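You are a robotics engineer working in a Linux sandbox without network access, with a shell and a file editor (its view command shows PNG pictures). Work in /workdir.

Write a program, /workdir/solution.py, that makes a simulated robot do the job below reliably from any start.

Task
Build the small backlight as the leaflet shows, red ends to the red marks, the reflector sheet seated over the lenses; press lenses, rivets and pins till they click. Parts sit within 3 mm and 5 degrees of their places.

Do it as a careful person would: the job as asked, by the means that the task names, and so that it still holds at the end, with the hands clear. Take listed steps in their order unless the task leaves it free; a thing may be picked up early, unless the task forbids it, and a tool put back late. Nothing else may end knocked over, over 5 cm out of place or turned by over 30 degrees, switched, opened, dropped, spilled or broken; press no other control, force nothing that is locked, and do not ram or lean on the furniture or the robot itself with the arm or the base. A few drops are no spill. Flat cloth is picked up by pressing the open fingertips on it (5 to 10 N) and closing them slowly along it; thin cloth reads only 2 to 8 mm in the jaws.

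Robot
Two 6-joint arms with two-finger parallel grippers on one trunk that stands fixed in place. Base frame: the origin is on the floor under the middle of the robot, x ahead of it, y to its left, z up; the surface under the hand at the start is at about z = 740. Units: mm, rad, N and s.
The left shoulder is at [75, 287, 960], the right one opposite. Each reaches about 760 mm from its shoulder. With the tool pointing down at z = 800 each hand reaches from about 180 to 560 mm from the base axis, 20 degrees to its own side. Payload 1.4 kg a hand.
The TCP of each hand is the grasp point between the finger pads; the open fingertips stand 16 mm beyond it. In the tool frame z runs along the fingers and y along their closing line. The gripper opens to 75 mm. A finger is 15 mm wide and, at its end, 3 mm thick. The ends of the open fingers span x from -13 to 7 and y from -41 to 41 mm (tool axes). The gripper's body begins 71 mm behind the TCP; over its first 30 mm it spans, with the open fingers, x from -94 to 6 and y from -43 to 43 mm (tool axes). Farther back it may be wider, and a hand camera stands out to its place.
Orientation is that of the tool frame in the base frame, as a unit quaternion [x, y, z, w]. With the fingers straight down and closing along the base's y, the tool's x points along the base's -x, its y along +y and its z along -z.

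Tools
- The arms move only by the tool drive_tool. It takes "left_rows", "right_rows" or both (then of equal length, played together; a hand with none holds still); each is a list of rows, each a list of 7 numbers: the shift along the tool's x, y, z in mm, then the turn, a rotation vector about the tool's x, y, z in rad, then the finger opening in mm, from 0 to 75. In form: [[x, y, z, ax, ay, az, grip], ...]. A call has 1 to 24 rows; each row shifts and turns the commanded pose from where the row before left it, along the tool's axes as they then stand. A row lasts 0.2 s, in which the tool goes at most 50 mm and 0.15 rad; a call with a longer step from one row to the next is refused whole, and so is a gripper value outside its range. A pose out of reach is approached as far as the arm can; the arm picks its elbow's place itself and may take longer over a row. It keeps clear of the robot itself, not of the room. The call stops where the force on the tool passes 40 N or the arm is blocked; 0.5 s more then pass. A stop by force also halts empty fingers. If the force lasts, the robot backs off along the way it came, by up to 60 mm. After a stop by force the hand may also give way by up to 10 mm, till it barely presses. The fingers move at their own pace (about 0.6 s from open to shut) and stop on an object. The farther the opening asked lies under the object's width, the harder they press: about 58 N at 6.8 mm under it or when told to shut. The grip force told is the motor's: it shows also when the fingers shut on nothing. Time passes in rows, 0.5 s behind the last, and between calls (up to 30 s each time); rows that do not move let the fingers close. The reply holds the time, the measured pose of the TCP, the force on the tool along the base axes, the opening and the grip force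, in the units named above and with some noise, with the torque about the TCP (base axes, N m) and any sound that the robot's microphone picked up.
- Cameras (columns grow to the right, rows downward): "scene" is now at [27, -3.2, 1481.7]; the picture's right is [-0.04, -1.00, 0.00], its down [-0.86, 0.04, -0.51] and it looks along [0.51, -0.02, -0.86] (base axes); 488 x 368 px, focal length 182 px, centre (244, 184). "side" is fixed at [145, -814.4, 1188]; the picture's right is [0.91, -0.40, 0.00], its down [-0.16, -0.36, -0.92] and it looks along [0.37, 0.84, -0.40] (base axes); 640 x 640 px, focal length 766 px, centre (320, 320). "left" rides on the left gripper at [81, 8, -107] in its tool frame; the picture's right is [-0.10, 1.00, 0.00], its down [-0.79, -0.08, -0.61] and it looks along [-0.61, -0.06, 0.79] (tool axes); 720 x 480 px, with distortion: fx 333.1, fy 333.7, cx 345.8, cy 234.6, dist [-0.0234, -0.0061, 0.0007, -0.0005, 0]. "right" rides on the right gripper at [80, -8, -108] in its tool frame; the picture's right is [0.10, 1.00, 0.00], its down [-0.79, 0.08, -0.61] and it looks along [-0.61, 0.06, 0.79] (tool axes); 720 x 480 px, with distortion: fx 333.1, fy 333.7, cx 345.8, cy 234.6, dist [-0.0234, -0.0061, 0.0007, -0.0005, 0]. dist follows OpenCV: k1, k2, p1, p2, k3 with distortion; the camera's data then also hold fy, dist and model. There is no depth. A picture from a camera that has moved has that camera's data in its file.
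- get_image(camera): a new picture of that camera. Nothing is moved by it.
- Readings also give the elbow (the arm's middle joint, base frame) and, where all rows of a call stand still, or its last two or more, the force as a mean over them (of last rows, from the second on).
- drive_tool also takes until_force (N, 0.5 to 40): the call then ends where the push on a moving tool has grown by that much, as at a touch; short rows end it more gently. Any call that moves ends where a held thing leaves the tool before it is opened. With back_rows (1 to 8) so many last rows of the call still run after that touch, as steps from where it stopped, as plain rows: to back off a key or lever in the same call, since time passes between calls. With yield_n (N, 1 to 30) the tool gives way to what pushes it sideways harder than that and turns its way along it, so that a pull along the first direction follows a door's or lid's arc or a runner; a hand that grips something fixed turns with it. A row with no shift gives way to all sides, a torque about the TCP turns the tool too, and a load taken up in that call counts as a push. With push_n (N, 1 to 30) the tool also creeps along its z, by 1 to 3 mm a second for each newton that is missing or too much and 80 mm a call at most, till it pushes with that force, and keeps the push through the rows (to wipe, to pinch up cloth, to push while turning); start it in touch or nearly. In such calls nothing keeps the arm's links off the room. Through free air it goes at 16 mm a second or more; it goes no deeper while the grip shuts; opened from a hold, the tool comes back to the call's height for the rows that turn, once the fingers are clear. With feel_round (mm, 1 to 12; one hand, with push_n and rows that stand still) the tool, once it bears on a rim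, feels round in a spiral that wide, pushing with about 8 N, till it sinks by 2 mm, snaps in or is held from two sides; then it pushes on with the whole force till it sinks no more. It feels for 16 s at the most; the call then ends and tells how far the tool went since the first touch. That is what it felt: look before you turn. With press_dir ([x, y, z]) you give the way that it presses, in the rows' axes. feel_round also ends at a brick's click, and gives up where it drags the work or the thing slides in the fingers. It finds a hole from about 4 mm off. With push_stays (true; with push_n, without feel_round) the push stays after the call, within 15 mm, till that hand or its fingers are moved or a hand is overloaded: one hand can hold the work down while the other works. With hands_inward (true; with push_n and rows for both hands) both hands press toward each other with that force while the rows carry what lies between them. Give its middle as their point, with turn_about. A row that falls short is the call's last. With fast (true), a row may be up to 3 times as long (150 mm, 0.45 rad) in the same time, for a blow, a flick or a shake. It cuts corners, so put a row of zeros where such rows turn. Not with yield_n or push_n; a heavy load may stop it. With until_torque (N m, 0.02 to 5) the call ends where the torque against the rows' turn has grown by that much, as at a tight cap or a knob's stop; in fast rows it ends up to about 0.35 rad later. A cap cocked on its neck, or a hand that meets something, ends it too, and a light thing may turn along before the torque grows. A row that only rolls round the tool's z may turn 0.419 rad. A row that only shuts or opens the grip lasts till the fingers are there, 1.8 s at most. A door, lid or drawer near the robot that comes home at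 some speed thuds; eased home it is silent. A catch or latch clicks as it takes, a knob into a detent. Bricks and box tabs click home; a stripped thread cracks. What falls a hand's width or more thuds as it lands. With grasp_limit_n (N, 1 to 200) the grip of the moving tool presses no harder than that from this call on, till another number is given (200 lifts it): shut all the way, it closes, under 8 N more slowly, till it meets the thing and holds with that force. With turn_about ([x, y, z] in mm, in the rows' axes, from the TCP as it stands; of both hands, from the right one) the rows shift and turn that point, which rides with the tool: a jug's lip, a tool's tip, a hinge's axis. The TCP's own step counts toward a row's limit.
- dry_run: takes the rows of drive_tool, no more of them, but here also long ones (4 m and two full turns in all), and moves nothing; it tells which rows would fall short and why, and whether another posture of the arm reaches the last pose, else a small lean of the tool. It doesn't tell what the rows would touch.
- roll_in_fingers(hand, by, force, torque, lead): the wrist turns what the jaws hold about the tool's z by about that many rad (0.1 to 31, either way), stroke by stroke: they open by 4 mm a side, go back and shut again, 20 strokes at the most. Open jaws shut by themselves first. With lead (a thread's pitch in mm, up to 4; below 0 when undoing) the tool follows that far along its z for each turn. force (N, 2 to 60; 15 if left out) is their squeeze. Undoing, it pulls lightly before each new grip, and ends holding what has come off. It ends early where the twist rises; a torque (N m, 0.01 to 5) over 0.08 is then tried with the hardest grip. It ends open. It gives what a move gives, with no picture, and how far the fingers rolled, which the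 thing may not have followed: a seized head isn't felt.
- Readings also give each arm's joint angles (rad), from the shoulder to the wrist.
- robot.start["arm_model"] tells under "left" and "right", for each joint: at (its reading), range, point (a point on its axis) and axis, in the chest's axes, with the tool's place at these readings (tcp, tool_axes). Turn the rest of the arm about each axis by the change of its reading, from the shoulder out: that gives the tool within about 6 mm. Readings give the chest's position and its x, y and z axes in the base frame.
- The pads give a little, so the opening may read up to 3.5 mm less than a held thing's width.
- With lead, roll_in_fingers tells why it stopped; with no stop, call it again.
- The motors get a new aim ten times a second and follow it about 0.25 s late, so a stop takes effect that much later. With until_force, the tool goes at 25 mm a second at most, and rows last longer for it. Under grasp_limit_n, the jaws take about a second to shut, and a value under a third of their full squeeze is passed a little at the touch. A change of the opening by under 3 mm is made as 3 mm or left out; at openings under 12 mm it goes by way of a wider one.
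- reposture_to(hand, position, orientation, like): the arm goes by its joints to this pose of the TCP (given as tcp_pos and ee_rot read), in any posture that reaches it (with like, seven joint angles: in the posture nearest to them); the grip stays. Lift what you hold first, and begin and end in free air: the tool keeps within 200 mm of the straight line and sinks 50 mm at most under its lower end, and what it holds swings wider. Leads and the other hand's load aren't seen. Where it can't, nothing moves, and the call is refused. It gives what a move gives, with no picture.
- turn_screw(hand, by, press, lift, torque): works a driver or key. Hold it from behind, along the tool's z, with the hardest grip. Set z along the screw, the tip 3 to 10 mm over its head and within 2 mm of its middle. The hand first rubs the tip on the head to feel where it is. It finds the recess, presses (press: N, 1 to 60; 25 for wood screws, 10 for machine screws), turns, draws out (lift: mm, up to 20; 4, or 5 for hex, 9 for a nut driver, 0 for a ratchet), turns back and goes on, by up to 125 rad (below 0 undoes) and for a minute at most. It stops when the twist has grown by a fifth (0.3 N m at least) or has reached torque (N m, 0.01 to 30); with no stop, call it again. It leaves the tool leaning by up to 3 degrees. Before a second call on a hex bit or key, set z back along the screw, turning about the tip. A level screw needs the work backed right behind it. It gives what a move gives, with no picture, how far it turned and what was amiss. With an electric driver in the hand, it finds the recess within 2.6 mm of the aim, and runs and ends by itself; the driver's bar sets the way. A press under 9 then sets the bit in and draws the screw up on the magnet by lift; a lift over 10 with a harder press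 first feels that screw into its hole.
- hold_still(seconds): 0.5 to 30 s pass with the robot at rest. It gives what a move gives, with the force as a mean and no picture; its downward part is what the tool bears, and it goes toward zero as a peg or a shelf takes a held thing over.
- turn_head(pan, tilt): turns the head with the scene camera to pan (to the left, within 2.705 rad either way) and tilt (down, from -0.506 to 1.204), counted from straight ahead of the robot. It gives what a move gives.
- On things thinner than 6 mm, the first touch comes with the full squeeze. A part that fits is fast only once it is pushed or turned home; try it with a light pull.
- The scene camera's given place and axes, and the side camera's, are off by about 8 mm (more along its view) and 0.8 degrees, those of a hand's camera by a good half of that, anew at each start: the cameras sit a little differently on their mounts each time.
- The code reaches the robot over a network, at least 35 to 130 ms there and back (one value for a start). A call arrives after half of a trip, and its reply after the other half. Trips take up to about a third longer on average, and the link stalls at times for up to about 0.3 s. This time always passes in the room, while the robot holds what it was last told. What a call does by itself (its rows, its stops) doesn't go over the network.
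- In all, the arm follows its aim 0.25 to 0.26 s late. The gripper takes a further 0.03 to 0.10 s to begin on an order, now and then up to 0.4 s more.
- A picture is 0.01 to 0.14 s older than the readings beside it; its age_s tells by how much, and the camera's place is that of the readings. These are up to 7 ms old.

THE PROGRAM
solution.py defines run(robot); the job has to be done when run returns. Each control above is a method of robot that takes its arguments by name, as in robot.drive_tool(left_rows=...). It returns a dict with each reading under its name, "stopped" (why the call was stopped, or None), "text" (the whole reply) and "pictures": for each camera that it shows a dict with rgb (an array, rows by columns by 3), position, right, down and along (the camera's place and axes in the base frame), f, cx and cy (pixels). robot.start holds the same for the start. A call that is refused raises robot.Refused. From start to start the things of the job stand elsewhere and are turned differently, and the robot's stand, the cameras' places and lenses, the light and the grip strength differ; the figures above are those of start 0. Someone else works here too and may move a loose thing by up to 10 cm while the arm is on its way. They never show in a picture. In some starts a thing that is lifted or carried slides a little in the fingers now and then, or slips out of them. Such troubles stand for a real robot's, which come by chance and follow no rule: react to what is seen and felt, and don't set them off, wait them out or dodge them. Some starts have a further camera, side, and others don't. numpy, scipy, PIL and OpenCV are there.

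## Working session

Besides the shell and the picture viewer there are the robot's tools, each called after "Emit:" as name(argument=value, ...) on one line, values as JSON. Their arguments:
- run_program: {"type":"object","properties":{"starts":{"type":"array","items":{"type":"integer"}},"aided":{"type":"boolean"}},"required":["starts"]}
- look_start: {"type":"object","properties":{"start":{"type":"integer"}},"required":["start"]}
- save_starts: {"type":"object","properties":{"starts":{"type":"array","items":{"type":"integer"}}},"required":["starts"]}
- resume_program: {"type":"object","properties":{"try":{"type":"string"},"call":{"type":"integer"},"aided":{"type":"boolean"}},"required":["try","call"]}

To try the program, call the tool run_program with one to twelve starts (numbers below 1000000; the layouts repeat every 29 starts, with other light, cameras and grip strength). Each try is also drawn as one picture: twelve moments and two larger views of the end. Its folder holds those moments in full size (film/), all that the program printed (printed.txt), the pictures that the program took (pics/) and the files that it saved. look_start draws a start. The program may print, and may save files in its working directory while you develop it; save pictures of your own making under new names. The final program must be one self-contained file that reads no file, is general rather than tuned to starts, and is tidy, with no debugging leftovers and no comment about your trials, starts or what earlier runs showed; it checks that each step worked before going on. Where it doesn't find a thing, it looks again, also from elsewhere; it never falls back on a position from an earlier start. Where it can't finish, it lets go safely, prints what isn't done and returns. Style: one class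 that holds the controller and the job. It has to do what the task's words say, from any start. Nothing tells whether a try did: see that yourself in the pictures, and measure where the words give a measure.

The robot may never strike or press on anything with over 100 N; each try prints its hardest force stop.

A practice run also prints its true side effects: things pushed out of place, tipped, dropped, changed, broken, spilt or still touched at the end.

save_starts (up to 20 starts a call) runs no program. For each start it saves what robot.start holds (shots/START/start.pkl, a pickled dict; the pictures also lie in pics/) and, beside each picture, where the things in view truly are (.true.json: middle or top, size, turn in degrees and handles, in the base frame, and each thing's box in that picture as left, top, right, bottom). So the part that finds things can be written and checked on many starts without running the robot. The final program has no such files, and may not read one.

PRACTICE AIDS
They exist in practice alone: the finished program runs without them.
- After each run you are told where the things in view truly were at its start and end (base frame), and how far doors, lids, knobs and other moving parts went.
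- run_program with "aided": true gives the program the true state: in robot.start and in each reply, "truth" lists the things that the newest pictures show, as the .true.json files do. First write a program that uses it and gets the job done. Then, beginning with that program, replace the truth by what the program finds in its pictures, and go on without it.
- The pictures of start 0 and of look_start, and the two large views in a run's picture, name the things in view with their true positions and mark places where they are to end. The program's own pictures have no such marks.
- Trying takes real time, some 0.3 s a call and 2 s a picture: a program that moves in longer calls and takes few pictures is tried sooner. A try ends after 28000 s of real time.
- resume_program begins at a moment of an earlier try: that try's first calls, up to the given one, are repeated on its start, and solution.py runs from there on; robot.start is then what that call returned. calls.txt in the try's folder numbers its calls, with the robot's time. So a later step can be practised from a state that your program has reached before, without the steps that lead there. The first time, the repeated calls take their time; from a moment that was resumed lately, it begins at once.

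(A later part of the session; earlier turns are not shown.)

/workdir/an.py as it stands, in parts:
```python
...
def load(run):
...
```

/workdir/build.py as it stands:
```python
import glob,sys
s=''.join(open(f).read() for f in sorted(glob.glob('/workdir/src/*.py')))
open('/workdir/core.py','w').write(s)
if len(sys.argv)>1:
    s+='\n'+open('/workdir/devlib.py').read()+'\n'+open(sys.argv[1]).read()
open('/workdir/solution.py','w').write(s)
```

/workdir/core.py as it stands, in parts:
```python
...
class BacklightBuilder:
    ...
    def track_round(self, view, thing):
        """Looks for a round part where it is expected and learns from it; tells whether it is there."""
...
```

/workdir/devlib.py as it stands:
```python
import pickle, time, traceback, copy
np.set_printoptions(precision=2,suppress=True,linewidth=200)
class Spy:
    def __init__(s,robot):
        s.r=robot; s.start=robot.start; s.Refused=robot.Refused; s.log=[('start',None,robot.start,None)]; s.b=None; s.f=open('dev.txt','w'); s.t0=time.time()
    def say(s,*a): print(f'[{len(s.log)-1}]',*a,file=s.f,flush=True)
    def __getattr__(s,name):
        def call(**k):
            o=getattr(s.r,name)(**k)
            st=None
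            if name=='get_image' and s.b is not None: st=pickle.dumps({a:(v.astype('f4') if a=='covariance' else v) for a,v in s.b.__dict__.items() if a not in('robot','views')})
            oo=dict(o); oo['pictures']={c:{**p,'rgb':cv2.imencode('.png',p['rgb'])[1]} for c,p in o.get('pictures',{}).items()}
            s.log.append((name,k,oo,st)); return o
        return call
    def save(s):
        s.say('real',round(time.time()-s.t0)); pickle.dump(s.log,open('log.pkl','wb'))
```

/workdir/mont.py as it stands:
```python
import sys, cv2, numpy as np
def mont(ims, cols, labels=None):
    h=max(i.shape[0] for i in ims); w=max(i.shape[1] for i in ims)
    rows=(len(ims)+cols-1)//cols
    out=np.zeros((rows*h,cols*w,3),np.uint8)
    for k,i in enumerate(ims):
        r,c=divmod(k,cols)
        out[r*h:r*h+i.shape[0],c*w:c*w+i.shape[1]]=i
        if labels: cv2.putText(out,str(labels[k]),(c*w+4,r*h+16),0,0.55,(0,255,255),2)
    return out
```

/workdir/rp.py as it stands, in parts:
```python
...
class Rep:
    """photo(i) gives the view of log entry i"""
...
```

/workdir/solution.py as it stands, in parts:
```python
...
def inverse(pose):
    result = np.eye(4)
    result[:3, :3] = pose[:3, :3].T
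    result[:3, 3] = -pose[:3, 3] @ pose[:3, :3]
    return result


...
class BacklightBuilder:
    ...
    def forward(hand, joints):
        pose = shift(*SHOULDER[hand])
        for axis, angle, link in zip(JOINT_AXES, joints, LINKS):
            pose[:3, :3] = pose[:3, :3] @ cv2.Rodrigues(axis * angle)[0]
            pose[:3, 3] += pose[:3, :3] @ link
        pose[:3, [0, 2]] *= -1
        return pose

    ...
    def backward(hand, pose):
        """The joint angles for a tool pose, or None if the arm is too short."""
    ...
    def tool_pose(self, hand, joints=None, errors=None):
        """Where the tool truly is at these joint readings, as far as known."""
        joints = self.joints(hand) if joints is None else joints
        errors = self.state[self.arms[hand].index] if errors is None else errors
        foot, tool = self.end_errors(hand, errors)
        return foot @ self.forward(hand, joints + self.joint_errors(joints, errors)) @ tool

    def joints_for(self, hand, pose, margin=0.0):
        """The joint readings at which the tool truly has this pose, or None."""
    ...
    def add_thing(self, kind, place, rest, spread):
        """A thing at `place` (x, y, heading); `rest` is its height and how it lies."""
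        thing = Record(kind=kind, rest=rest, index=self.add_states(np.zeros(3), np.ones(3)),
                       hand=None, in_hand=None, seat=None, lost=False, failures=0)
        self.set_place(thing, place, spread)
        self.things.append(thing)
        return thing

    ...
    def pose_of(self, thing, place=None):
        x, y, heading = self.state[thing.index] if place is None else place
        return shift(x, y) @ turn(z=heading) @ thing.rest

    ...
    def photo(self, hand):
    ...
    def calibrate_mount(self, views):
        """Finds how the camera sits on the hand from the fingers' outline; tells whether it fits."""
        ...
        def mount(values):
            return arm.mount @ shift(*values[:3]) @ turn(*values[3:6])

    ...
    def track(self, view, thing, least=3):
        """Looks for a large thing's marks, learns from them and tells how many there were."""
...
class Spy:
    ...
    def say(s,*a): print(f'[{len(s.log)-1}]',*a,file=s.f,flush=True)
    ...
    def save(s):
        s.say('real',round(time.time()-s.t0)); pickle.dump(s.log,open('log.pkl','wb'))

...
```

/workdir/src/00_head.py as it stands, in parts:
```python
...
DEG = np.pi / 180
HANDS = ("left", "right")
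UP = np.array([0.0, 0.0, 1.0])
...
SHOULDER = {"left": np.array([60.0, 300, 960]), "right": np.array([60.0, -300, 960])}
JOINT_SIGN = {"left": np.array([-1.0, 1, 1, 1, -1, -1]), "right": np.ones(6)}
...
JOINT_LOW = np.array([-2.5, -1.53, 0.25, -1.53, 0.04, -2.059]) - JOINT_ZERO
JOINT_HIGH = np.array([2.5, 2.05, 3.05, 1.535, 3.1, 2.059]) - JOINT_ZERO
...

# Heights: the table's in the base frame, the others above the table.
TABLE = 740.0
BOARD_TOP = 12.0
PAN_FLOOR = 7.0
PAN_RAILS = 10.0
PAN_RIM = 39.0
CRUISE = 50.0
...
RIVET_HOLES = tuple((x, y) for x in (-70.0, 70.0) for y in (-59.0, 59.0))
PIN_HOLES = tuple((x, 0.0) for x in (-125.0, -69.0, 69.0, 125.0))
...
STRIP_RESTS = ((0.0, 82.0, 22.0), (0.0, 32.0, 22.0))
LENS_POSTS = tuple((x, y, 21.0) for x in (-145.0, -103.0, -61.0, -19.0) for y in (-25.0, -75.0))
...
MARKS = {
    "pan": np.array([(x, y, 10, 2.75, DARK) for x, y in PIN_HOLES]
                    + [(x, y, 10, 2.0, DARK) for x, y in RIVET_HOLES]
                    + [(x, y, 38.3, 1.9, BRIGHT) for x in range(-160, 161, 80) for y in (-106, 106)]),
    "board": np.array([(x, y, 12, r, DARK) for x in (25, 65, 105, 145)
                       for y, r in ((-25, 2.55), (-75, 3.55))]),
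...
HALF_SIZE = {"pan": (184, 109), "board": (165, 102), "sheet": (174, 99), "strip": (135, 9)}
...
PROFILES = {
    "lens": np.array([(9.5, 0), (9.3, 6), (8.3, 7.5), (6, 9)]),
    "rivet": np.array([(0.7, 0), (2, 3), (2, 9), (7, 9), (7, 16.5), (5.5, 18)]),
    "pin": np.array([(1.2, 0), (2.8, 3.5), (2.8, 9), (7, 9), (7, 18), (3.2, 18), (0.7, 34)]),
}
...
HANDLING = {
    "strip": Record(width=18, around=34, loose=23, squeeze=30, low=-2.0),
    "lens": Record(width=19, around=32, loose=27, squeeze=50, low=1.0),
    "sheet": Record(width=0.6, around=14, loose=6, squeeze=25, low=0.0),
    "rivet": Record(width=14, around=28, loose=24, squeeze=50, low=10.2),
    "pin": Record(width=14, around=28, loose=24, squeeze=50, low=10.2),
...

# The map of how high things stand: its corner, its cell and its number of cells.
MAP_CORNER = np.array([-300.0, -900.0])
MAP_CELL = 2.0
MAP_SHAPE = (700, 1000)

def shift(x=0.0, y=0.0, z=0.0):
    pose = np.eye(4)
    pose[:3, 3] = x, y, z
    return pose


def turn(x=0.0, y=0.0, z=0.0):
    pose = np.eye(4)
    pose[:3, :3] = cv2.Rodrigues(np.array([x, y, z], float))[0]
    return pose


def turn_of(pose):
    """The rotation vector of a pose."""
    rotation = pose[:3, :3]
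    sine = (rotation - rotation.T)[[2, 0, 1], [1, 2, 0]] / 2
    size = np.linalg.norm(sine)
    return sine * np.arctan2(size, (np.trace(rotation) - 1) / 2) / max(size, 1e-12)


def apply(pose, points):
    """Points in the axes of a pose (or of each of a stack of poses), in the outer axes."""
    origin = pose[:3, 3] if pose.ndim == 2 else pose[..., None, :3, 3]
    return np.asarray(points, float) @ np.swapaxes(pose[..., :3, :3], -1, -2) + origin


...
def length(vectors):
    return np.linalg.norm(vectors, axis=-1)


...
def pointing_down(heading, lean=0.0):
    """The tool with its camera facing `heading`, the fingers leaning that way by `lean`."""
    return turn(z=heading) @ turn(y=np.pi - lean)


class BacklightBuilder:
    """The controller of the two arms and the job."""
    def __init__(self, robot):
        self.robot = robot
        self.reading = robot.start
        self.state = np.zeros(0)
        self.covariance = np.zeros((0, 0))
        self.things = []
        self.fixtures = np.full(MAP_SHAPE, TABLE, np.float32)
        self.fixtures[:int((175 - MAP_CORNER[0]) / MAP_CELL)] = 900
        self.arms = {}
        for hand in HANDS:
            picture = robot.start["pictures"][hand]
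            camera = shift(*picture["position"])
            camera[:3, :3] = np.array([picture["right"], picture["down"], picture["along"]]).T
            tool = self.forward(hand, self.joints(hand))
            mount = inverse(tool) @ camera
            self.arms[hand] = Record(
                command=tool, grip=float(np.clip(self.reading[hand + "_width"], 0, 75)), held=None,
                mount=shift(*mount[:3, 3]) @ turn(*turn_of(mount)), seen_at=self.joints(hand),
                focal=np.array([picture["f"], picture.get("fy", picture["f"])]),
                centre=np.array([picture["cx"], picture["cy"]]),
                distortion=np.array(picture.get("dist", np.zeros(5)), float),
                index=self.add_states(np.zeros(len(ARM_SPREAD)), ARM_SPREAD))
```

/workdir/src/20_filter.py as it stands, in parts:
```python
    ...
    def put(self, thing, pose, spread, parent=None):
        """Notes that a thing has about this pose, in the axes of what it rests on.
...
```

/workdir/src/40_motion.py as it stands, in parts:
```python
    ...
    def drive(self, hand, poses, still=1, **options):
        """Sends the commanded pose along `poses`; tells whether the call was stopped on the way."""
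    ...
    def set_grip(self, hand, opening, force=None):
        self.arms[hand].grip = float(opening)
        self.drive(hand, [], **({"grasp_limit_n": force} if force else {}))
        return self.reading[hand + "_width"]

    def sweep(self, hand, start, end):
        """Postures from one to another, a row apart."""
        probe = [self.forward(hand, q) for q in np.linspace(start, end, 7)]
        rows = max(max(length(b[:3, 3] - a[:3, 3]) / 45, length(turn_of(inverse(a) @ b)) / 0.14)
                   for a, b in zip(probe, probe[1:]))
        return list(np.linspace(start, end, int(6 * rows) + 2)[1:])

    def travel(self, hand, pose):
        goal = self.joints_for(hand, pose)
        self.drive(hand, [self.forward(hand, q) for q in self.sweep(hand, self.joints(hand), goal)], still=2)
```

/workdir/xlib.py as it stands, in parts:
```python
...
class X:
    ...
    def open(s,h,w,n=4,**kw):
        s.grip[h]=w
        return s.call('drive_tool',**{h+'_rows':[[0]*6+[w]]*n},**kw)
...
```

View /workdir/tmp/m.png

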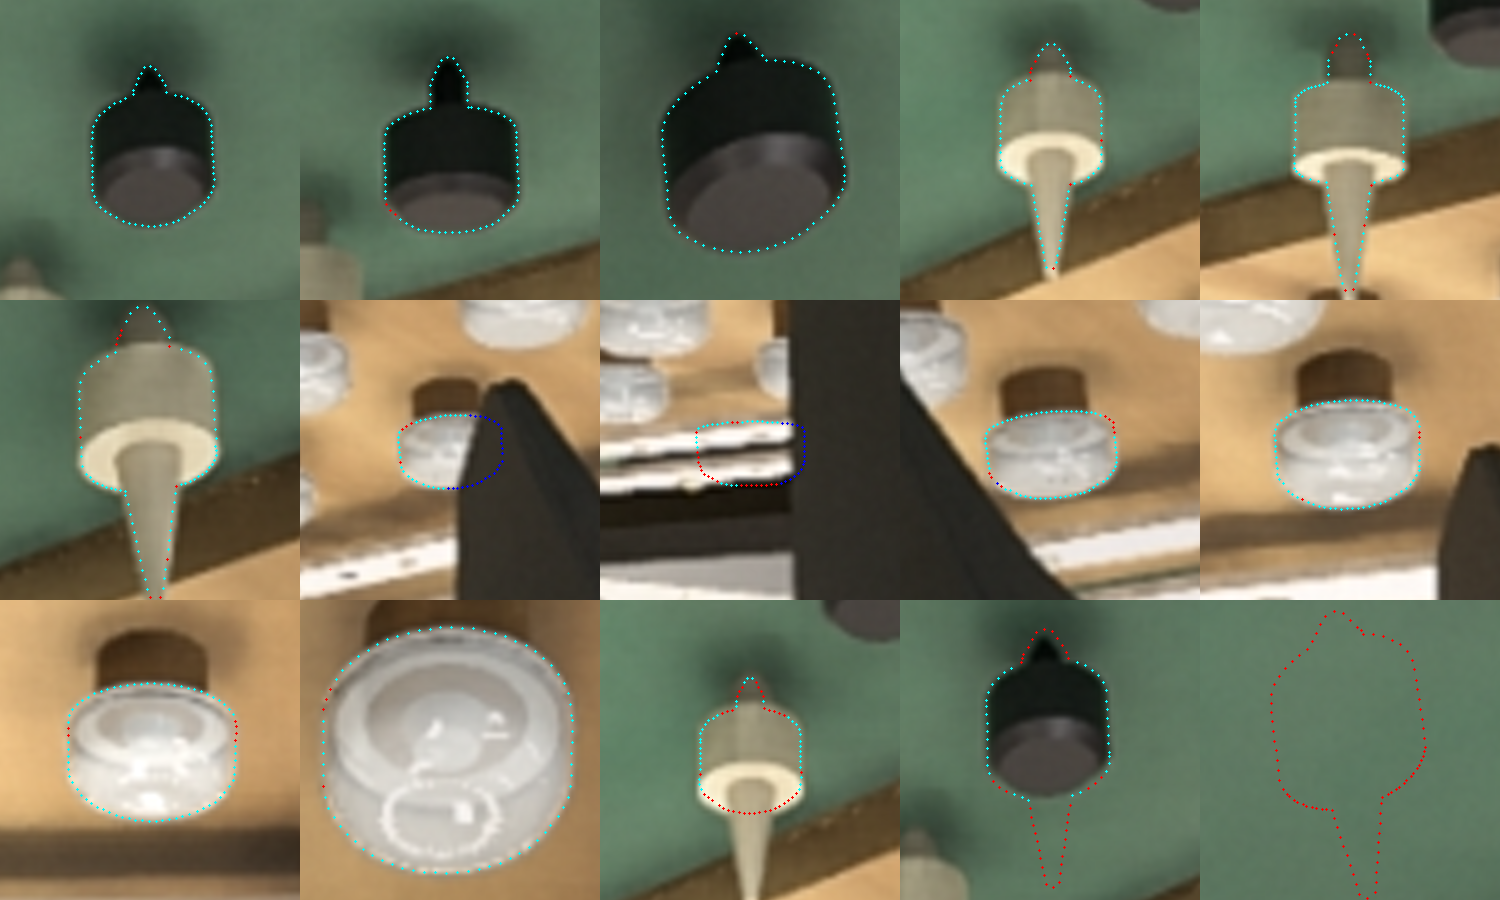

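```bash
cd /workdir && sed -i 's/"lens": np.array(\[(9.5, 0), (9.3, 6), (8.3, 7.5), (6, 9)\]),/"lens": np.array([(9.5, 0), (9.5, 1.5), (9, 3), (9, 6.3), (8.3, 7.6), (6, 9)]),/' src/00_head.py
python3 - <<'EOF'
s=open('/workdir/src/00_head.py').read()
s=s.replace('''# Heights: the table's''','''# Balls that stand for the hand when it must keep clear of things: x, y, z, radius.
FINGER_BALLS = np.vstack([np.linspace(a, b, n) for a, b, n in (
    ((5, 0, 16, 0), (-6, 0, 16, 0), 3), ((5, 2.6, 16, 0), (5.4, 7.6, -11, 2), 5),
    ((5.6, 11, -20, 2), (6, 30, -60, 3), 4), ((5.2, 0, 6, 1), (6, 0, -60, 3), 6),
    ((-6, 2.6, 16, 0), (-40, 12, -21, 2), 6), ((-14, 0, 6, 1), (-40, 0, -21, 2), 3),
    ((-55, 0, -29, 2), (-95, 0, -40, 2), 4), ((-55, 16, -29, 2), (-95, 20, -40, 2), 4))])
HAND_BALLS = np.array([(x, y, -80, 10) for x in (0, -45, -90) for y in (-43, -15, 15, 43)]
                      + [(x, 0, -120, 8) for x in (20, 40, 60)]
                      + [(-44 + 35 * x, 35 * y, z, 10) for x, y in ((1, 0), (-1, 0), (0, 1), (0, -1))
                         for z in (-130, -180, -240)])
CAMERA_BALLS = np.array([(x, y, z, 2) for x in (-11, 0, 11) for y in (-11, 11) for z in (-2, -13, -24)])

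# Heights: the table's''')
s=s.replace("mount=shift(*mount[:3, 3]) @ turn(*turn_of(mount)), seen_at=self.joints(hand),","mount=mount, camera_balls=np.c_[apply(mount, CAMERA_BALLS[:, :3]), CAMERA_BALLS[:, 3]],\n                in_hand=None, seen_at=self.joints(hand),")
s=s.replace("            mount = inverse(tool) @ camera\n","            mount = inverse(tool) @ camera\n            mount = shift(*mount[:3, 3]) @ turn(*turn_of(mount))\n")
open('/workdir/src/00_head.py','w').write(s)
s=open('/workdir/src/40_motion.py').read()
s=s[:s.index("    def travel")]+'''    def raised(self, hand, joints, heights, floor):
        """This posture, lifted by the shoulder till hand and load clear everything."""
        arm = self.arms[hand]
        balls = self.hand_balls(hand, arm.grip)
        if arm.held:
            balls = np.vstack([balls, np.pad(apply(arm.in_hand, self.underside(arm.held.kind)), ((0, 0), (0, 1)))])
        for _ in range(8):
            pose = self.tool_pose(hand, joints)
            lowest = (apply(pose, balls[:, :3])[:, 2] - balls[:, 3]).min()
            lack = max(8 - self.clearance(heights, pose, balls), floor - lowest)
            if lack < 0.5:
                break
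            angle = min(lack, 40) / length((pose[:3, 3] - SHOULDER[hand])[:2])
            joints = joints - np.array([0, angle, 0, 0, 0, 0])
        return joints

    def travel(self, hand, joints):
        """Goes to a posture over the tops of all things."""
        heights = ndimage.maximum_filter(self.height_map(), 9)
        start, end = self.joints(hand), self.raised(hand, joints, heights, 0)
        way = [self.raised(hand, q, heights, TABLE + CRUISE) for q in [start] + self.sweep(hand, start, end)[:-1]]
        skip = int(np.abs(way[0] - start).max() < 0.01)
        if self.drive(hand, [self.forward(hand, q) for q in way[skip:] + [end]], still=2):
            raise Setback(f"the {hand} arm was stopped on its way")

    def command_for(self, hand, pose):
        """The pose that is read when the tool truly has this one."""
        joints = self.joints_for(hand, pose)
        if np.isnan(joints).any():
            raise Setback(f"out of the {hand} arm's reach")
        return self.forward(hand, joints)

    def go(self, hand, pose, tolerance=0.3, tries=4, **options):
        """Moves straight to a pose nearby and makes up for how the arm trails its command."""
        arm = self.arms[hand]
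        wanted = self.command_for(hand, pose)
        for _ in range(tries):
            error = inverse(self.forward(hand, self.joints(hand))) @ wanted
            if length(apply(error, [0, 0, 16]) - [0, 0, 16]) < tolerance and length(turn_of(error)) < tolerance / 60:
                break
            if self.drive(hand, [arm.command @ error], **options):
                return False
        return True

    def park(self, hand):
        """Folds an arm away to its own side."""
        side = np.sign(SHOULDER[hand][1])
        joints = self.backward(hand, shift(*SHOULDER[hand] + [170, 200 * side, 40]) @ pointing_down(50 * DEG * side))
        if np.abs(joints - self.joints(hand)).max() > 0.1:
            self.travel(hand, joints)

'''
open('/workdir/src/40_motion.py','w').write(s)
s=open('/workdir/src/00_head.py').read()
s=s.replace('''def shift(x=0.0''','''Setback = RuntimeError


def shift(x=0.0''')
open('/workdir/src/00_head.py','w').write(s)
EOF
cat > src/45_plan.py <<'EOF'
    # -------------------------------------------------------------- planning

    @staticmethod
    def underside(kind):
        if kind in PROFILES:
            return np.array([(r * x, r * y, z) for r, z in PROFILES[kind] for x, y in ((1, 0), (-1, 0), (0, 1), (0, -1))])
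        grid = np.array(list(itertools.product(np.linspace(-1, 1, 13), np.linspace(-1, 1, 7)))) * HALF_SIZE[kind]
        return np.c_[grid, BacklightBuilder.relief(kind, *grid.T) * (kind == "sheet")]

    @staticmethod
    def relief(kind, x, y):
        """The height of a large thing's top, in its own axes."""
        wall = np.maximum(np.abs(x) - 141, np.abs(y) - 66) * 0.82
        return {"pan": np.clip(PAN_FLOOR + wall, PAN_FLOOR, PAN_RIM), "sheet": np.clip(wall, 0, 27),
                "board": np.full(x.shape, BOARD_TOP), "strip": np.full(x.shape, 3.0)}[kind]

    def height_map(self, without=None):
        heights = self.fixtures.copy()
        for thing in self.things:
            if thing.held or thing is without:
                continue
            pose = self.pose_of(thing)
            reach = int((30 if thing.kind in PROFILES else 220) / MAP_CELL)
            middle = np.clip((pose[:2, 3] - MAP_CORNER) // MAP_CELL, reach, np.array(MAP_SHAPE) - reach).astype(int)
            window = tuple(slice(m - reach, m + reach) for m in middle)
            cells = (np.moveaxis(np.mgrid[window], 0, -1) + 0.5) * MAP_CELL + MAP_CORNER
            if thing.kind in PROFILES:
                slant = length(pose[:2, 2])
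                axis = apply(pose, PROFILES[thing.kind][:, 1:] * UP)
                top = np.max([(length(cells - point[:2]) < radius + 2.5 + 3 * slant) * (point[2] + radius * slant)
                              for point, radius in zip(axis, PROFILES[thing.kind][:, 0])], 0)
            else:
                local = (cells - pose[:2, 3]) @ pose[:2, :2]
                top = (np.all(np.abs(local) < np.add(HALF_SIZE[thing.kind], 2), -1)
                       * (pose[2, 3] + self.relief(thing.kind, local[..., 0], local[..., 1])))
            heights[window] = np.maximum(heights[window], top)
        return heights

    @staticmethod
    def on_map(grid, points):
        cells = np.clip((points[..., :2] - MAP_CORNER) / MAP_CELL, 0, np.array(MAP_SHAPE) - 1).astype(int)
        return grid[cells[..., 0], cells[..., 1]]

    def hand_balls(self, hand, opening):
        finger = FINGER_BALLS + [0, opening / 2, 0, 0]
        return np.vstack([finger, finger * [1, -1, 1, 1], HAND_BALLS, self.arms[hand].camera_balls])

    def clearance(self, heights, poses, balls):
        points = apply(poses, balls[:, :3])
        return (points[..., 2] - balls[:, 3] - self.on_map(heights, points)).min(-1)

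    @staticmethod
    def side_grasp(lean, low, roll=0.0):
        """The tool round a part that stands on its origin, the fingers' lowest corner at height `low`."""
        corner = np.array([5.0 if lean >= 0 else -6.1, 0, 16])
        ahead = corner[0] * max(1 - abs(lean) / (45 * DEG if lean >= 0 else 30 * DEG), -0.3)
        return (shift(-ahead, 0, low + 2.5) @ turn(x=roll) @ shift(z=-2.5) @ pointing_down(0, lean) @ shift(*-corner))

    def grasps(self, kind):
        """Ways to hold a part: the tool in the part's axes, a price, and whether the part can be fitted so."""
        low = HANDLING[kind].low
        if kind == "strip":
            ways = [(shift(x) @ turn(z=heading) @ self.side_grasp(lean * DEG, low), (lean / 40) ** 2 + abs(x) / 50, True)
                    for x in (-60, -15, 15, 60) for heading in (0, np.pi) for lean in range(-10, 46, 5)]
        elif kind == "sheet":
            walls = [shift(x, -99, 27) @ turn(z=np.pi / 2) for x in (-80, -40, 0, 40, 80)] + [shift(-174, 0, 27)]
            ways = [(wall @ pointing_down(0, 50.6 * DEG) @ turn(z=side * np.pi / 2) @ shift(z=SHEET_BITE)
                     @ turn(y=swing * DEG) @ shift(z=-16), (swing / 30) ** 2 + length(wall[:2, 3]) / 40, True)
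                    for wall in walls for side in (-1, 1) for swing in range(-30, 46, 15)]
        else:
            ways = [(self.side_grasp(lean * DEG, low), ((lean - 8) / 30) ** 2, True) for lean in range(-24, 62, 4)]
            if kind != "lens":
                ways += [(self.side_grasp(lean * DEG, low, roll * DEG), 4 + abs(roll) / 10, False)
                         for lean in range(48, 81, 4) for roll in (-40, -30, -20, -10, 10, 20, 30, 40)]
        return Record(**dict(zip(("poses", "prices", "final"), map(np.array, zip(*ways)))))

    @staticmethod
    def symmetries(kind):
        count = {"strip": 1, "sheet": 2}.get(kind, 36)
        return np.array([turn(z=2 * np.pi * k / count) for k in range(count)])

    def efforts(self, hand, tools, opening, heights):
        """How awkward each of these tool poses is; infinite if out of reach or in collision."""
        joints = self.joints_for(hand, tools)
        able = ~np.isnan(joints[..., 0] + self.joints_for(hand, shift(z=40) @ tools)[..., 0])
        joints = joints[able]
        balls = self.hand_balls(hand, opening)
        room = self.clearance(heights, tools[able], balls[balls[:, 3] >= 2])
        tight = np.minimum(joints - JOINT_LOW - [0, 0, 0.1, 0, 0, 0], JOINT_HIGH - joints)
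        effort = (np.sum(np.exp(-tight / [0.1, 0.1, 0.2, 0.1, 0.1, 0.1]), 1) * 6 + 4 * np.exp(-np.abs(room) / 4)
                  + 0.3 * joints[:, 5] ** 2)
        clear = (self.clearance(heights, tools[able], balls) > -0.1) & (tight.min(1) > 0.03)
        efforts = np.full(able.shape, np.inf)
        efforts[able] = np.where(clear, effort, np.inf)
        return efforts

    def options_at(self, kind, stop, heights):
        """Adds to a stop, for each hand and grasp, the best turn of the part about its axis and the cost."""
        grasps, turns = self.grasps(kind), self.symmetries(kind)
        tools = self.pose_of(stop.parent) @ stop.pose @ turns[:, None] @ grasps.poses
        efforts = np.array([self.efforts(hand, tools, stop.opening, heights) for hand in HANDS])
        stop.turns, stop.costs = turns[efforts.argmin(1)], efforts.min(1) + grasps.prices / 2
        if stop.seat is not None:
            stop.costs[:, ~grasps.final] = np.inf
        return stop

    def plan(self, thing, goals):
        """The next carry that brings a part to one of the goals, if need be by way of resting places."""
        heights = self.height_map(without=thing)
        here = self.options_at(thing.kind, self.stop_at(thing.kind, None, self.pose_of(thing)), heights)
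        goals = [self.options_at(thing.kind, goal, heights) for goal in goals]
        stops = goals
        if min((here.costs + goal.costs).min() for goal in goals) > RELAY_COST + 2:
            stops = goals + [self.options_at(thing.kind, stop, heights) for stop in self.resting_places(thing, heights)]
        costs = np.array([stop.costs for stop in stops])
        onward = np.where(np.arange(len(stops)) < len(goals), 0, np.inf)[:, None, None]
        for _ in range(3):
            relayed = (costs + (costs + onward).min(0)).min((1, 2), keepdims=True) + RELAY_COST
            onward = np.minimum(onward, relayed)
        total = here.costs + costs + onward
        stop, hand, grasp = np.unravel_index(total.argmin(), total.shape)
        return Record(thing=thing, cost=total.min(), hand=HANDS[hand], stop=stops[stop],
                      grasp=here.turns[hand, grasp] @ self.grasps(thing.kind).poses[grasp],
                      end=stops[stop].pose @ stops[stop].turns[hand, grasp] @ inverse(here.turns[hand, grasp]))

    @staticmethod
    def stop_at(kind, parent, pose, seat=None):
        """A place where a part is taken or let go, in the axes of `parent`."""
        way = HANDLING[kind]
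        return Record(parent=parent, pose=pose, seat=seat, opening=way.around if seat is None else way.loose)

    def resting_places(self, thing, heights):
        return []

EOF
sed -i 's/^# The map of how high/SHEET_BITE = 14.0\nRELAY_COST = 6.0\n\n# The map of how high/' src/00_head.py
cat > tmp/t_exp1.py <<'EOF'
def tr(robot):
    T={}
    for t in robot['truth']: T.setdefault(t['name'].split()[-1],[]).append((*t['centre'],t['yaw'],t['tilt']))
    return T
def run(robot):
    r=Spy(robot); b=r.b=BacklightBuilder(r); T=tr(robot.start)
    try:
        for h in HANDS:
            v=Record(hand=h,rgb=robot.start['pictures'][h]['rgb'].astype('f4'),joints=b.joints(h),opening=75); b.calibrate_mount([v])
        x,y,z,a,_=T['pan'][0]; pan=b.add_thing('pan',shift(x,y,TABLE)@turn(z=a*DEG),5)
        x,y,z,a,_=T['sheet'][0]; sheet=b.add_thing('sheet',shift(x,y,TABLE)@turn(z=a*DEG),5)
        x,y,z,a,_=max(T['strip'],key=lambda t:t[1]); board=b.add_thing('board',shift(x,y,TABLE)@turn(z=a*DEG)@shift(y=-82),5)
        def look(h):
            v=b.photo(h); s=''
            for t in b.things:
                if t.kind in MARKS and not t.held and (t.parent is None or t.parent.n): t.n=b.track(v,t); s+=f' {t.kind}:{t.n}'
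            r.say('look',h,s); return v
        def view(h,az,rad,z,lean,tw=0):
            p=SHOULDER[h]*[1,1,0]+[rad*np.cos(az*DEG),rad*np.sin(az*DEG),z]
            b.travel(h,b.joints_for(h,shift(*p)@pointing_down((az+tw)*DEG,lean*DEG))); return look(h)
        def at(h,p,dist,lean,tw):
            az=np.arctan2(*(p-SHOULDER[h])[1::-1]); b.travel(h,b.joints_for(h,shift(*p)@shift(z=dist)@pointing_down(az+tw*DEG,lean*DEG))); return look(h)
        for h in HANDS: b.arms[h].grip=20
        b.park('right')
        view('left',-15,260,1060,0); view('left',25,300,1000,0)
        P=b.pose_of(pan)[:3,3]; at('left',P,110,10,40); at('left',P,90,10,-40); b.park('left')
        view('right',30,260,1060,0); P=b.pose_of(board)[:3,3]+[60,0,0]
        strips=[b.add_thing('strip',shift(*p),1,board) for p in STRIP_RESTS]
        lenses=[b.add_thing('lens',shift(*p),.7,board) for p in LENS_POSTS]
        rivets=[b.add_thing('rivet',shift(x,y,TABLE),3) for x,y,*_ in T['rivet']]
        pin=b.add_thing('pin',shift(380,-345,TABLE),3)
        at('right',P,110,10,40); at('right',P,90,10,-40)
        def F(h): return np.array(b.reading.get(h+'_mean force',b.reading[h+'_wrist_force']))
        def snd(): return [l for l in b.reading['text'].split('\n') if 'sound' in l.lower() or 'click' in l.lower()]
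        def see(h,t):
            v=look(h)
            if t.kind in PROFILES: r.say('round',b.track_round(v,t),b.state[t.index])
        def pick(c):
            h,t=c.hand,c.thing; arm=b.arms[h]; H=HANDLING[t.kind]; b.park(HANDS[1-HANDS.index(h)])
            r.say('PICK',t.kind,h,c.cost,c.grasp[:3,3],np.degrees(np.arccos(-c.grasp[2,2])))
            arm.grip=H.around
            back=shift(z=-30) if t.kind=='sheet' else np.eye(4)
            b.travel(h,b.joints_for(h,shift(z=15 if t.kind=='sheet' else 35)@b.pose_of(t)@c.grasp@back)); see(h,t)
            b.go(h,b.pose_of(t)@c.grasp@shift(z=-20) if t.kind=='sheet' else shift(z=3)@b.pose_of(t)@c.grasp,1,1); see(h,t)
            b.go(h,b.pose_of(t)@c.grasp); P0=b.tool_pose(h); f=F(h)
            w=b.set_grip(h,0,H.squeeze); P1=b.tool_pose(h)
            arm.in_hand=inverse(P1)@b.pose_of(t); r.say('width',w,b.reading[h+'_grip_force'],(inverse(P0)@P1)[:3,3],F(h)-f,'inhand',(arm.in_hand@c.grasp)[:3,3])
            arm.in_hand=shift(y=-(arm.in_hand@c.grasp)[1,3])@arm.in_hand
            arm.held=t; t.held=True
            b.go(h,shift(z=40)@P1,1,1); r.say('lifted',b.reading[h+'_width'],b.reading['stopped']); look(h)
        def place(c,above,press):
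            h,t=c.hand,c.thing; arm=b.arms[h]; H=HANDLING[t.kind]
            goal=lambda dz: shift(z=dz)@b.pose_of(c.stop.parent)@c.end@inverse(arm.in_hand)
            off=lambda: (b.tool_pose(h)@arm.in_hand)[:3,3]-(b.pose_of(c.stop.parent)@c.end)[:3,3]
            b.travel(h,b.joints_for(h,goal(45))); look(h)
            b.go(h,goal(above),1,1); r.say('off',off()); look(h); r.say('off',off()); b.go(h,goal(above-1)); r.say('off',off()); f=F(h)
            q0=b.backward(h,arm.command)-b.joints(h); C=arm.command
            for d in np.arange(3,above+press,3):
                b.drive(h,[C@inverse(goal(0))@goal(-d)],still=2); r.say('push',d,off(),F(h)-f,(b.backward(h,arm.command)-b.joints(h)-q0)/DEG,b.reading[h+'_width'],b.reading['stopped'],snd())
                if snd() or b.reading['stopped'] or (F(h)-f)[2]>30: break
            look(h)
            b.drive(h,[b.forward(h,b.joints(h)+q0)],still=2); r.say('relaxed',off(),F(h)-f)
            b.set_grip(h,H.loose); arm.held=None; b.put(t,c.end@shift(z=-{'strip':2.5,'sheet':9}.get(t.kind,0)),1,c.stop.parent); t.seat=c.stop.seat
            b.go(h,b.tool_pose(h)@shift(z=-30) if t.kind=='sheet' else shift(z=35)@b.tool_pose(h),1,1); see(h,t); r.say('end',b.state[t.index],tr(r.log[-1][2]).get(t.kind))
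        for t,y in zip(strips,(-34,34)):
            c=b.plan(t,[b.stop_at('strip',pan,shift(0,y,PAN_FLOOR+2.5),y)]); pick(c); place(c,8,-1)
        for t,x in ((lenses[0],103),(lenses[2],35)):
            c=b.plan(t,[b.stop_at('lens',s,shift(x,0,3),x) for s in strips]); pick(c); place(c,6,22)
        c=b.plan(sheet,[b.stop_at('sheet',pan,shift(0,0,PAN_RAILS+9),0)]); pick(c); place(c,5,-1)
        rv=min(rivets,key=lambda t:b.pose_of(t)[0,3])
        for t,p in ((rv,(340,-45)),(pin,(290,-30))):
            b.travel('left',b.joints('left')); c=b.plan(t,[b.stop_at(t.kind,None,shift(*p,TABLE))]); pick(c); place(c,4,0)
        for t,H in ((rv,RIVET_HOLES),(pin,PIN_HOLES)):
            c=b.plan(t,[b.stop_at(t.kind,pan,shift(*p,PAN_RAILS+.6-9),p) for p in H]); pick(c); place(c,13,22)
    except Exception: traceback.print_exc(file=r.f); print('EXC')
    finally: r.save()
EOF
cat > fake.py <<'EOF'
"""kinematic stand-in robot (no physics, stale pictures) to catch plain errors"""
import pickle,json,sys,os,numpy as np
import solution as S
class Fake:
    Refused=ValueError
    def __init__(s,k):
        s.start=pickle.load(open(f'/workdir/shots/{k}/start.pkl','rb')); s.rd={a:b for a,b in s.start.items() if a!='pictures'}; s.rd.update(stopped=None,text='')
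        s.start['truth']=pickle.load(open(f'/workdir/runs/006_start{k}/log.pkl','rb'))[0][2]['truth']
        b=S.BacklightBuilder(s); s.c={h:b.arms[h].command for h in S.HANDS}
    def drive_tool(s,**k):
        for h in S.HANDS:
            for r in k.get(h+'_rows',[]):
                s.c[h]=s.c[h]@S.shift(*r[:3])@S.turn(*r[3:6]); q=S.BacklightBuilder.backward(h,s.c[h])
                s.rd={**s.rd,h+'_joint angles':np.insert(q*S.JOINT_SIGN[h]+S.JOINT_ZERO,2,0),h+'_tcp_pos':s.c[h][:3,3],h+'_width':r[6]}
        return s.rd
    def get_image(s,camera): return {'pictures':{camera:{**s.start['pictures'][camera],'rgb':np.zeros((480,720,3),'u1')}},'truth':[]}
os.makedirs('/workdir/tmp/fake',exist_ok=True); os.chdir('/workdir/tmp/fake'); S.run(Fake(int(sys.argv[1])))
EOF
python3 build.py tmp/t_exp1.py && time python3 fake.py 0; grep -v -e look -e push -e off tmp/fake/dev.txt | tail -50
```

```text
EXC
Traceback (most recent call last):
  File "/workdir/solution.py", line 915, in run
    view('left',-15,260,1060,0); view('left',25,300,1000,0)
    ~~~~^^^^^^^^^^^^^^^^^^^^^^^
  File "/workdir/solution.py", line 910, in view
  File "/workdir/solution.py", line 707, in travel
    start, end = self.joints(hand), self.raised(hand, joints, heights, 0)
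                                    ~~~~~~~~~~~^^^^^^^^^^^^^^^^^^^^^^^^^^
  File "/workdir/solution.py", line 697, in raised
    lack = max(8 - self.clearance(heights, pose, balls), floor - lowest)
                   ~~~~~~~~~~~~~~^^^^^^^^^^^^^^^^^^^^^^
  File "/workdir/solution.py", line 788, in clearance
    return (points[..., 2] - balls[:, 3] - self.on_map(heights, points)).min(-1)
                                           ~~~~~~~~~~~^^^^^^^^^^^^^^^^^
  File "/workdir/solution.py", line 780, in on_map
    return grid[cells[..., 0], cells[..., 1]]
           ~~~~^^^^^^^^^^^^^^^^^^^^^^^^^^^^^^
IndexError: index -9223372036854775808 is out of bounds for axis 0 with size 700
[1] real 0/workdir/solution.py:779: RuntimeWarning: invalid value encountered in cast
  cells = np.clip((points[..., :2] - MAP_CORNER) / MAP_CELL, 0, np.array(MAP_SHAPE) - 1).astype(int)

real	0m0.710s
user	0m0.891s
sys	0m0.045s
```

```bash
cd /workdir && python3 -c "
from rp import *
b=Rep('006_start0').b
for lean in (-20,-10,0,10,20):
    print(lean,[(r,max([z for z in range(750,1200,10) if not np.isnan(b.joints_for('left',shift(60+r,300,z)@pointing_down(0,lean*DEG))[0])],default=0)) for r in (150,200,250,300,350,400,450)])
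"
```

```text
-20 [(150, 970), (200, 970), (250, 950), (300, 920), (350, 880), (400, 780), (450, 0)]
-10 [(150, 990), (200, 1000), (250, 990), (300, 970), (350, 940), (400, 890), (450, 760)]
0 [(150, 1020), (200, 1030), (250, 1030), (300, 1020), (350, 1000), (400, 960), (450, 900)]
10 [(150, 1050), (200, 1060), (250, 1070), (300, 1060), (350, 1050), (400, 1020), (450, 980)]
20 [(150, 1080), (200, 1100), (250, 1110), (300, 1110), (350, 1100), (400, 1080), (450, 1040)]
```

```bash
cd /workdir && sed -i "s/260,1060,0/220,1015,0/g; s/25,300,1000,0/25,280,1000,0/" tmp/t_exp1.py && python3 build.py tmp/t_exp1.py && time python3 fake.py 0; grep -v -e look -e push -e off tmp/fake/dev.txt | tail -50
```

```text
[66] lifted 0.0 None
[83] relaxed [ -0.  -0. -22.] [0. 0. 0.]
[86] round False [0. 0. 0.]
[86] end [0. 0. 0.] None
[86] PICK lens right 0.8268527277663675 [-4.21 -0.74 17.65] 24.00000000000002
[88] round False [0. 0. 0.]
[90] round False [0. 0. 0.]
[92] width 0.0 0.1 [ 0.  0. -0.] [0. 0. 0.] inhand [-0.  0.  0.]
[93] lifted 0.0 None
[110] relaxed [  0.   0. -22.] [0. 0. 0.]
[113] round False [0. 0. 0.]
[113] end [0. 0. 0.] None
[114] PICK sheet left 3.8372884202522224 [-35.86 100.12  27.92] 52.185819498264465
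[120] width 0.0 0.0 [-0.  0. -0.] [0. 0. 0.] inhand [-0. -0. -0.]
[121] lifted 0.0 None
[130] relaxed [-0. -0.  1.] [0. 0. 0.]
[133] end [0. 0. 0.] None
[135] PICK rivet right 0.1285423690746473 [-1.3   0.47 26.74] 8.000000000000027
[137] round False [0. 0. 0.]
[139] round False [0. 0. 0.]
[141] width 0.0 0.1 [0. 0. 0.] [0. 0. 0.] inhand [0. 0. 0.]
[142] lifted 0.0 None
[151] relaxed [-0. -0. -0.] [0. 0. 0.]
[154] round False [0. 0. 0.]
[154] end [0. 0. 0.] None
[155] PICK pin right 0.06080974999112943 [-0.67  0.12 26.51] 4.000000000000042
[157] round False [0. 0. 0.]
[159] round False [0. 0. 0.]
[161] width 0.0 0.1 [0. 0. 0.] [0. 0. 0.] inhand [-0.  0.  0.]
[162] lifted 0.0 None
[171] relaxed [-0.  0.  0.] [0. 0. 0.]
[174] round False [0. 0. 0.]
[174] end [0. 0. 0.] None
[175] PICK rivet left 0.07924042559228277 [ 0.89  1.06 26.74] 8.000000000000027
[177] round False [0. 0. 0.]
[179] round False [0. 0. 0.]
[181] width 0.0 0.0 [0. 0. 0.] [0. 0. 0.] inhand [-0. -0.  0.]
[182] lifted 0.0 None
[201] relaxed [  0.   0. -21.] [0. 0. 0.]
[204] round False [0. 0. 0.]
[204] end [0. 0. 0.] None
[204] PICK pin left 0.044656848579320424 [ 0.69  1.2  26.74] 8.000000000000027
[206] round False [0. 0. 0.]
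[208] round False [0. 0. 0.]
[210] width 0.0 0.0 [ 0. -0.  0.] [0. 0. 0.] inhand [0. 0. 0.]
[211] lifted 0.0 None
[230] relaxed [  0.   0. -21.] [0. 0. 0.]
[233] round False [0. 0. 0.]
[233] end [0. 0. 0.] None
[233] real 13
real	0m13.999s
user	0m13.012s
sys	0m1.601s
```

Emit:
run_program(starts=[0], aided=true)

```text
start 0: the program ran to its end; ended at 322 s after 279 calls; force stops 0; side effects: none; picture: runs/007_start0/film.png
truly, at the start (base frame, mm): small backlight pan middle [487.0, 126.0, 759.0], turned -87.0 degrees; short backlight strip middle [455.0, -123.0, 765.0], turned 0.0 degrees; short backlight strip middle [455.0, -173.0, 765.0], turned 0.0 degrees; small reflector sheet middle [473.0, 517.0, 753.0], turned 159.0 degrees; clip-on lens middle [310.0, -230.0, 765.0], turned -90.0 degrees; clip-on lens middle [352.0, -230.0, 765.0], turned -90.0 degrees; clip-on lens middle [394.0, -230.0, 765.0], turned -90.0 degrees; clip-on lens middle [436.0, -230.0, 765.0], turned -90.0 degrees; clip-on lens middle [310.0, -280.0, 765.0], turned -90.0 degrees; clip-on lens middle [352.0, -280.0, 765.0], turned -90.0 degrees; clip-on lens middle [394.0, -280.0, 765.0], turned -90.0 degrees; clip-on lens middle [436.0, -280.0, 765.0], turned -90.0 degrees; push rivet middle [641.0, 73.0, 749.0], turned -132.0 degrees; push rivet middle [682.0, -120.0, 749.0], turned 154.0 degrees; push rivet middle [341.0, -365.0, 749.0], turned 163.0 degrees; push rivet middle [756.0, -175.0, 749.0], turned -159.0 degrees
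truly, at the end (base frame, mm): small backlight pan middle [487.0, 126.0, 759.0], turned -87.0 degrees; short backlight strip middle [453.0, 123.0, 751.0], turned -86.0 degrees; short backlight strip middle [521.0, 127.0, 751.0], turned -87.0 degrees; small reflector sheet middle [487.0, 126.0, 765.0], turned 93.0 degrees; clip-on lens middle [496.0, 52.0, 756.0], turned 136.0 degrees; clip-on lens middle [455.0, 89.0, 757.0], turned -65.0 degrees; clip-on lens middle [394.0, -230.0, 765.0], turned -90.0 degrees; clip-on lens middle [436.0, -230.0, 765.0], turned -90.0 degrees; clip-on lens middle [310.0, -280.0, 765.0], turned -90.0 degrees; clip-on lens middle [352.0, -280.0, 765.0], turned -90.0 degrees; clip-on lens middle [394.0, -280.0, 765.0], turned -90.0 degrees; clip-on lens middle [436.0, -280.0, 765.0], turned -90.0 degrees; push rivet middle [641.0, 73.0, 749.0], turned -132.0 degrees; push rivet middle [682.0, -120.0, 749.0], turned 154.0 degrees; push rivet middle [424.0, 191.0, 753.0], turned -73.0 degrees; push rivet middle [756.0, -175.0, 749.0], turned -159.0 degrees
```

```bash
cd /workdir && cut -c1-170 runs/007_start0/dev.txt | sed 's/ sheet:0//; s/ board:0//; s/ pan:0//; s/None \[\]//; s/  */ /g' | head -120
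```

```text
[3] look left pan:5 sheet:19
[5] look left pan:5 sheet:12
[7] look left pan:10 sheet:6
[9] look left pan:6
[12] look right board:7
[14] look right pan:3 board:6 strip:5 strip:4
[16] look right board:7 strip:0 strip:0
[17] PICK strip left 2.1697223533175993 [-21.19 0. 13.97] 35.00000000000002
[19] look left pan:3 board:5 strip:3 strip:3
[21] look left 
[26] width 17.0 27.5 [1.75 1.23 1.16] [-3.55 3.71 -0.04] inhand [ 0.41 0.82 -0.19]
[27] lifted 17.0 None
[28] look left pan:3 board:5 strip:3
[30] look left pan:4
[31] off [-0.78 1.28 8.55]
[32] look left pan:4
[32] off [-1.21 0.54 8.75]
[36] off [-0.63 0.6 6.18]
[37] push 3 [-0.49 0.09 5.27] [3.42 0.56 0.8 ] [ 0.04 0.31 -0.05 -0.04 -0.02 0.09] 17.0 
[38] push 6 [-0.27 0.22 2.66] [1.89 0.85 1.13] [ 0. 0.28 0.12 -0.21 -0.02 0.08] 17.0 
[39] look left pan:4
[40] relaxed [0.2 0.37 3.34] [ 1.6 0.68 -0.34]
[43] look left pan:3 strip:3
[43] end [0.73 0.21 0. ] [(453.0, 122.0, 751.0, -86.0, 0), (455.0, -173.0, 765.0, 0.0, 0)]
[43] PICK strip left 3.803496290881374 [-67.78 0. 12.85] 45.00000000000001
[45] look left 
[47] look left 
[52] width 17.0 28.5 [0.96 0.41 0.05] [ 1.63 -4.31 -1.01] inhand [-0.1 0.8 1.07]
[53] lifted 17.0 None
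[54] look left 
[56] look left pan:4 strip:3
[57] off [-1.95 -0.25 8.55]
[58] look left pan:3 strip:0
[58] off [-2.13 -0.4 8.7 ]
[62] off [ 1.04 -0.31 7.47]
[63] push 3 [0.89 0.23 5.63] [-1.84 -0.23 1.58] [-0.07 0.04 0.22 -0.39 0. -0.02] 17.0 
[64] push 6 [ 0.26 -0.88 2.55] [-0.76 0.32 0.9 ] [ 0.05 0.11 0.07 -0.21 -0. -0.04] 17.0 
[65] look left 
[66] relaxed [ 0.15 -1.06 2.73] [-0.55 0.13 -0.01]
[69] look left pan:4 strip:0 strip:0
[69] end [0. 0. 0.] [(453.0, 122.0, 751.0, -86.0, 0), (521.0, 127.0, 751.0, -87.0, 0)]
[70] PICK lens right 0.5328160247978588 [-1.98 -0.72 17.69] 11.999999999999988
[72] look right 
[72] round True [-0.05 0.23 0. ]
[74] look right 
[74] round True [-0.05 0.2 0. ]
[79] width 17.3 48.3 [-0.48 0.39 -0.5 ] [ 0.31 -0.3 2.25] inhand [ 0.43 -0.01 0.16]
[80] lifted 17.3 None
[81] look right board:3
[83] look right pan:7 strip:4 strip:0
[84] off [-0.03 -0.66 8.03]
[85] look right pan:5 strip:0 strip:0
[85] off [ 1.87 -2.26 8.35]
[89] off [0.09 0.08 5.07]
[90] push 3 [-0.39 0.79 2.06] [-0.82 -1.52 0.42] [-0.09 -0.07 0.14 -0.14 0. 0.01] 17.3 
[91] push 6 [-0.4 0.35 0.06] [-0.07 -1.03 1.14] [-0.05 0.16 -0.07 -0.14 -0.01 0.03] 17.3 
[92] push 9 [-0.13 0.11 -1.03] [-3.28 -3.46 4.65] [-0. 0.27 0.16 -0.55 -0.01 0.04] 17.3 
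[93] push 12 [-0.38 0.28 -1.53] [1.55 0.68 7.91] [-0.05 0.64 0.04 -0.74 -0.1 0.05] 17.3 
[94] push 15 [-0.68 0.54 -2.32] [-3.39 -4.05 10.36] [-0.09 0.83 0.17 -1.13 -0.1 0.06] 17.3 
[95] push 18 [-0.53 0.2 -3.1 ] [-3.88 -4.28 13.77] [-0.03 0.9 0.58 -1.77 -0.09 0.08] 17.3 
[96] push 21 [-0.52 0.1 -3.49] [-2.67 -2.83 16.73] [-0.01 1.21 0.58 -2.09 -0.09 0.09] 17.3 
[97] push 24 [-0.44 -0.03 -4.69] [-4.47 -4. 20.49] [ 0.01 1.44 0.56 -2.3 -0.09 0.1 ] 17.3 
[98] push 27 [-0.86 0.12 -5.07] [-4.54 -4.21 23.66] [-0.02 1.63 0.81 -2.88 -0.09 0.12] 17.3 
[99] look right 
[100] relaxed [-0.89 1.83 -1.21] [1.79 0.71 5.25]
[103] look right pan:7 strip:3 strip:0
[103] round True [-0.23 -0.19 0. ]
[103] end [-0.23 -0.19 0. ] [(457.0, 19.0, 757.0, -65.0, 6), (352.0, -230.0, 765.0, -90.0, 0), (394.0, -230.0, 765.0, -90.0, 0), (436.0, -230.0, 765.0, -90.0, 0), (310.
[103] PICK lens right 0.7285166303532759 [-3.34 -1.21 17.75] 20.00000000000001
[105] look right board:4
[105] round True [-0.53 0.21 0. ]
[107] look right 
[107] round True [-0.58 0.22 0. ]
[112] width 17.3 48.3 [ 0.04 -0.39 -0.02] [ 0.15 0.77 -0.59] inhand [-0.19 0.07 -0.35]
[113] lifted 17.3 None
[114] look right board:6
[116] look right pan:9 strip:3 strip:3
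[117] off [-0.73 -0.25 7.66]
[118] look right pan:6 strip:0 strip:0
[118] off [-0.5 0.12 8.41]
[119] off [-0.11 0.2 5.02]
[120] push 3 [0.11 0.64 2.5 ] [ 0.32 -0.07 0.28] [-0.01 -0.11 0.33 -0.25 0.01 0.01] 17.3 
[121] push 6 [0.63 0.81 0.28] [2.39 2.83 1.84] [ 0.03 -0.01 0.29 -0.22 0.01 0.02] 17.3 
[122] push 9 [ 1.31 1.15 -0.92] [0.25 0.17 4.92] [ 0.06 -0.09 0.9 -0.78 0.02 0.03] 17.3 
[123] push 12 [ 1.13 1.15 -1.53] [0.8 0.24 8.45] [ 0.06 0.25 0.78 -0.98 0.03 0.04] 17.3 
[124] push 15 [ 0.62 1.41 -2.13] [-1.75 -1.93 11.23] [ 0.02 0.43 1. -1.5 0.04 0.06] 17.3 
[125] push 18 [ 0.41 1.37 -3.01] [ 0.09 -0.37 14.8 ] [ 0.02 0.66 1.05 -1.83 0.05 0.07] 17.3 
[126] push 21 [ 0.47 1.6 -3.7 ] [-3.4 -3.38 17.61] [ 0.02 0.56 1.84 -2.75 0.06 0.08] 17.3 
[127] push 24 [ 0.45 0.97 -4.57] [-0.72 -0.28 21.15] [ 0.07 0.88 1.72 -3.02 0.05 0.09] 17.3 
[128] push 27 [-0.11 1.47 -5.09] [-0.02 -0.23 25.07] [-0. 1.31 1.44 -3.09 0.05 0.11] 17.3 
[129] look right 
[130] relaxed [ 1.07 1.54 -1.47] [-2.49 -2.44 5.43]
[133] look right pan:8 strip:0 strip:3
[133] round False [0. 0. 0.]
[133] end [0. 0. 0.] [(457.0, 19.0, 757.0, -66.0, 6), (456.0, 88.0, 757.0, -64.0, 0), (394.0, -230.0, 765.0, -90.0, 0), (436.0, -230.0, 765.0, -90.0, 0), (310.0, -280.0, 
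[135] PICK sheet left 3.67403532059692 [-35.86 100.12 27.92] 52.185819498264465
[137] look left sheet:10
[139] look left sheet:9
[144] width 0.0 48.2 [0.05 0.29 0.35] [ 0.49 -0.75 -0.17] inhand [ 0.38 -0.33 -0.56]
[145] lifted 0.0 None
[146] look left 
[148] look left pan:3 strip:0 strip:0
[149] off [-2.29 -2.17 2.88]
[150] look left 
[150] off [-2.1 -2.13 3.1 ]
[154] off [0.35 0.27 4.19]
[155] push 3 [-0.03 0.77 0.98] [ 0.35 -0.4 0.39] [-0.03 0.06 -0.01 -0.2 -0.01 -0.02] 0.0 
[156] look left 
[157] relaxed [0.08 0.65 1.24] [ 1.86 -1.41 -0.62]
[160] look left pan:4 sheet:6 strip:0 strip:0
[160] end [-0.93 0.33 -0. ] [(487.0, 127.0, 765.0, 93.0, 0)]
[162] PICK rivet right 0.14591728361696643 [-1.3 0.47 26.74] 8.000000000000027
[164] look right board:4
[164] round True [-0.83 -0.06 0. ]
[166] look right 
[166] round True [-0.9 -0.08 0. ]
[171] width 12.5 48.8 [ 0.29 -0.96 0.72] [ 0.92 0.62 -1.12] inhand [0.41 1.03 0.11]
[172] lifted 12.5 None
[173] look right board:6
[175] look right 
```

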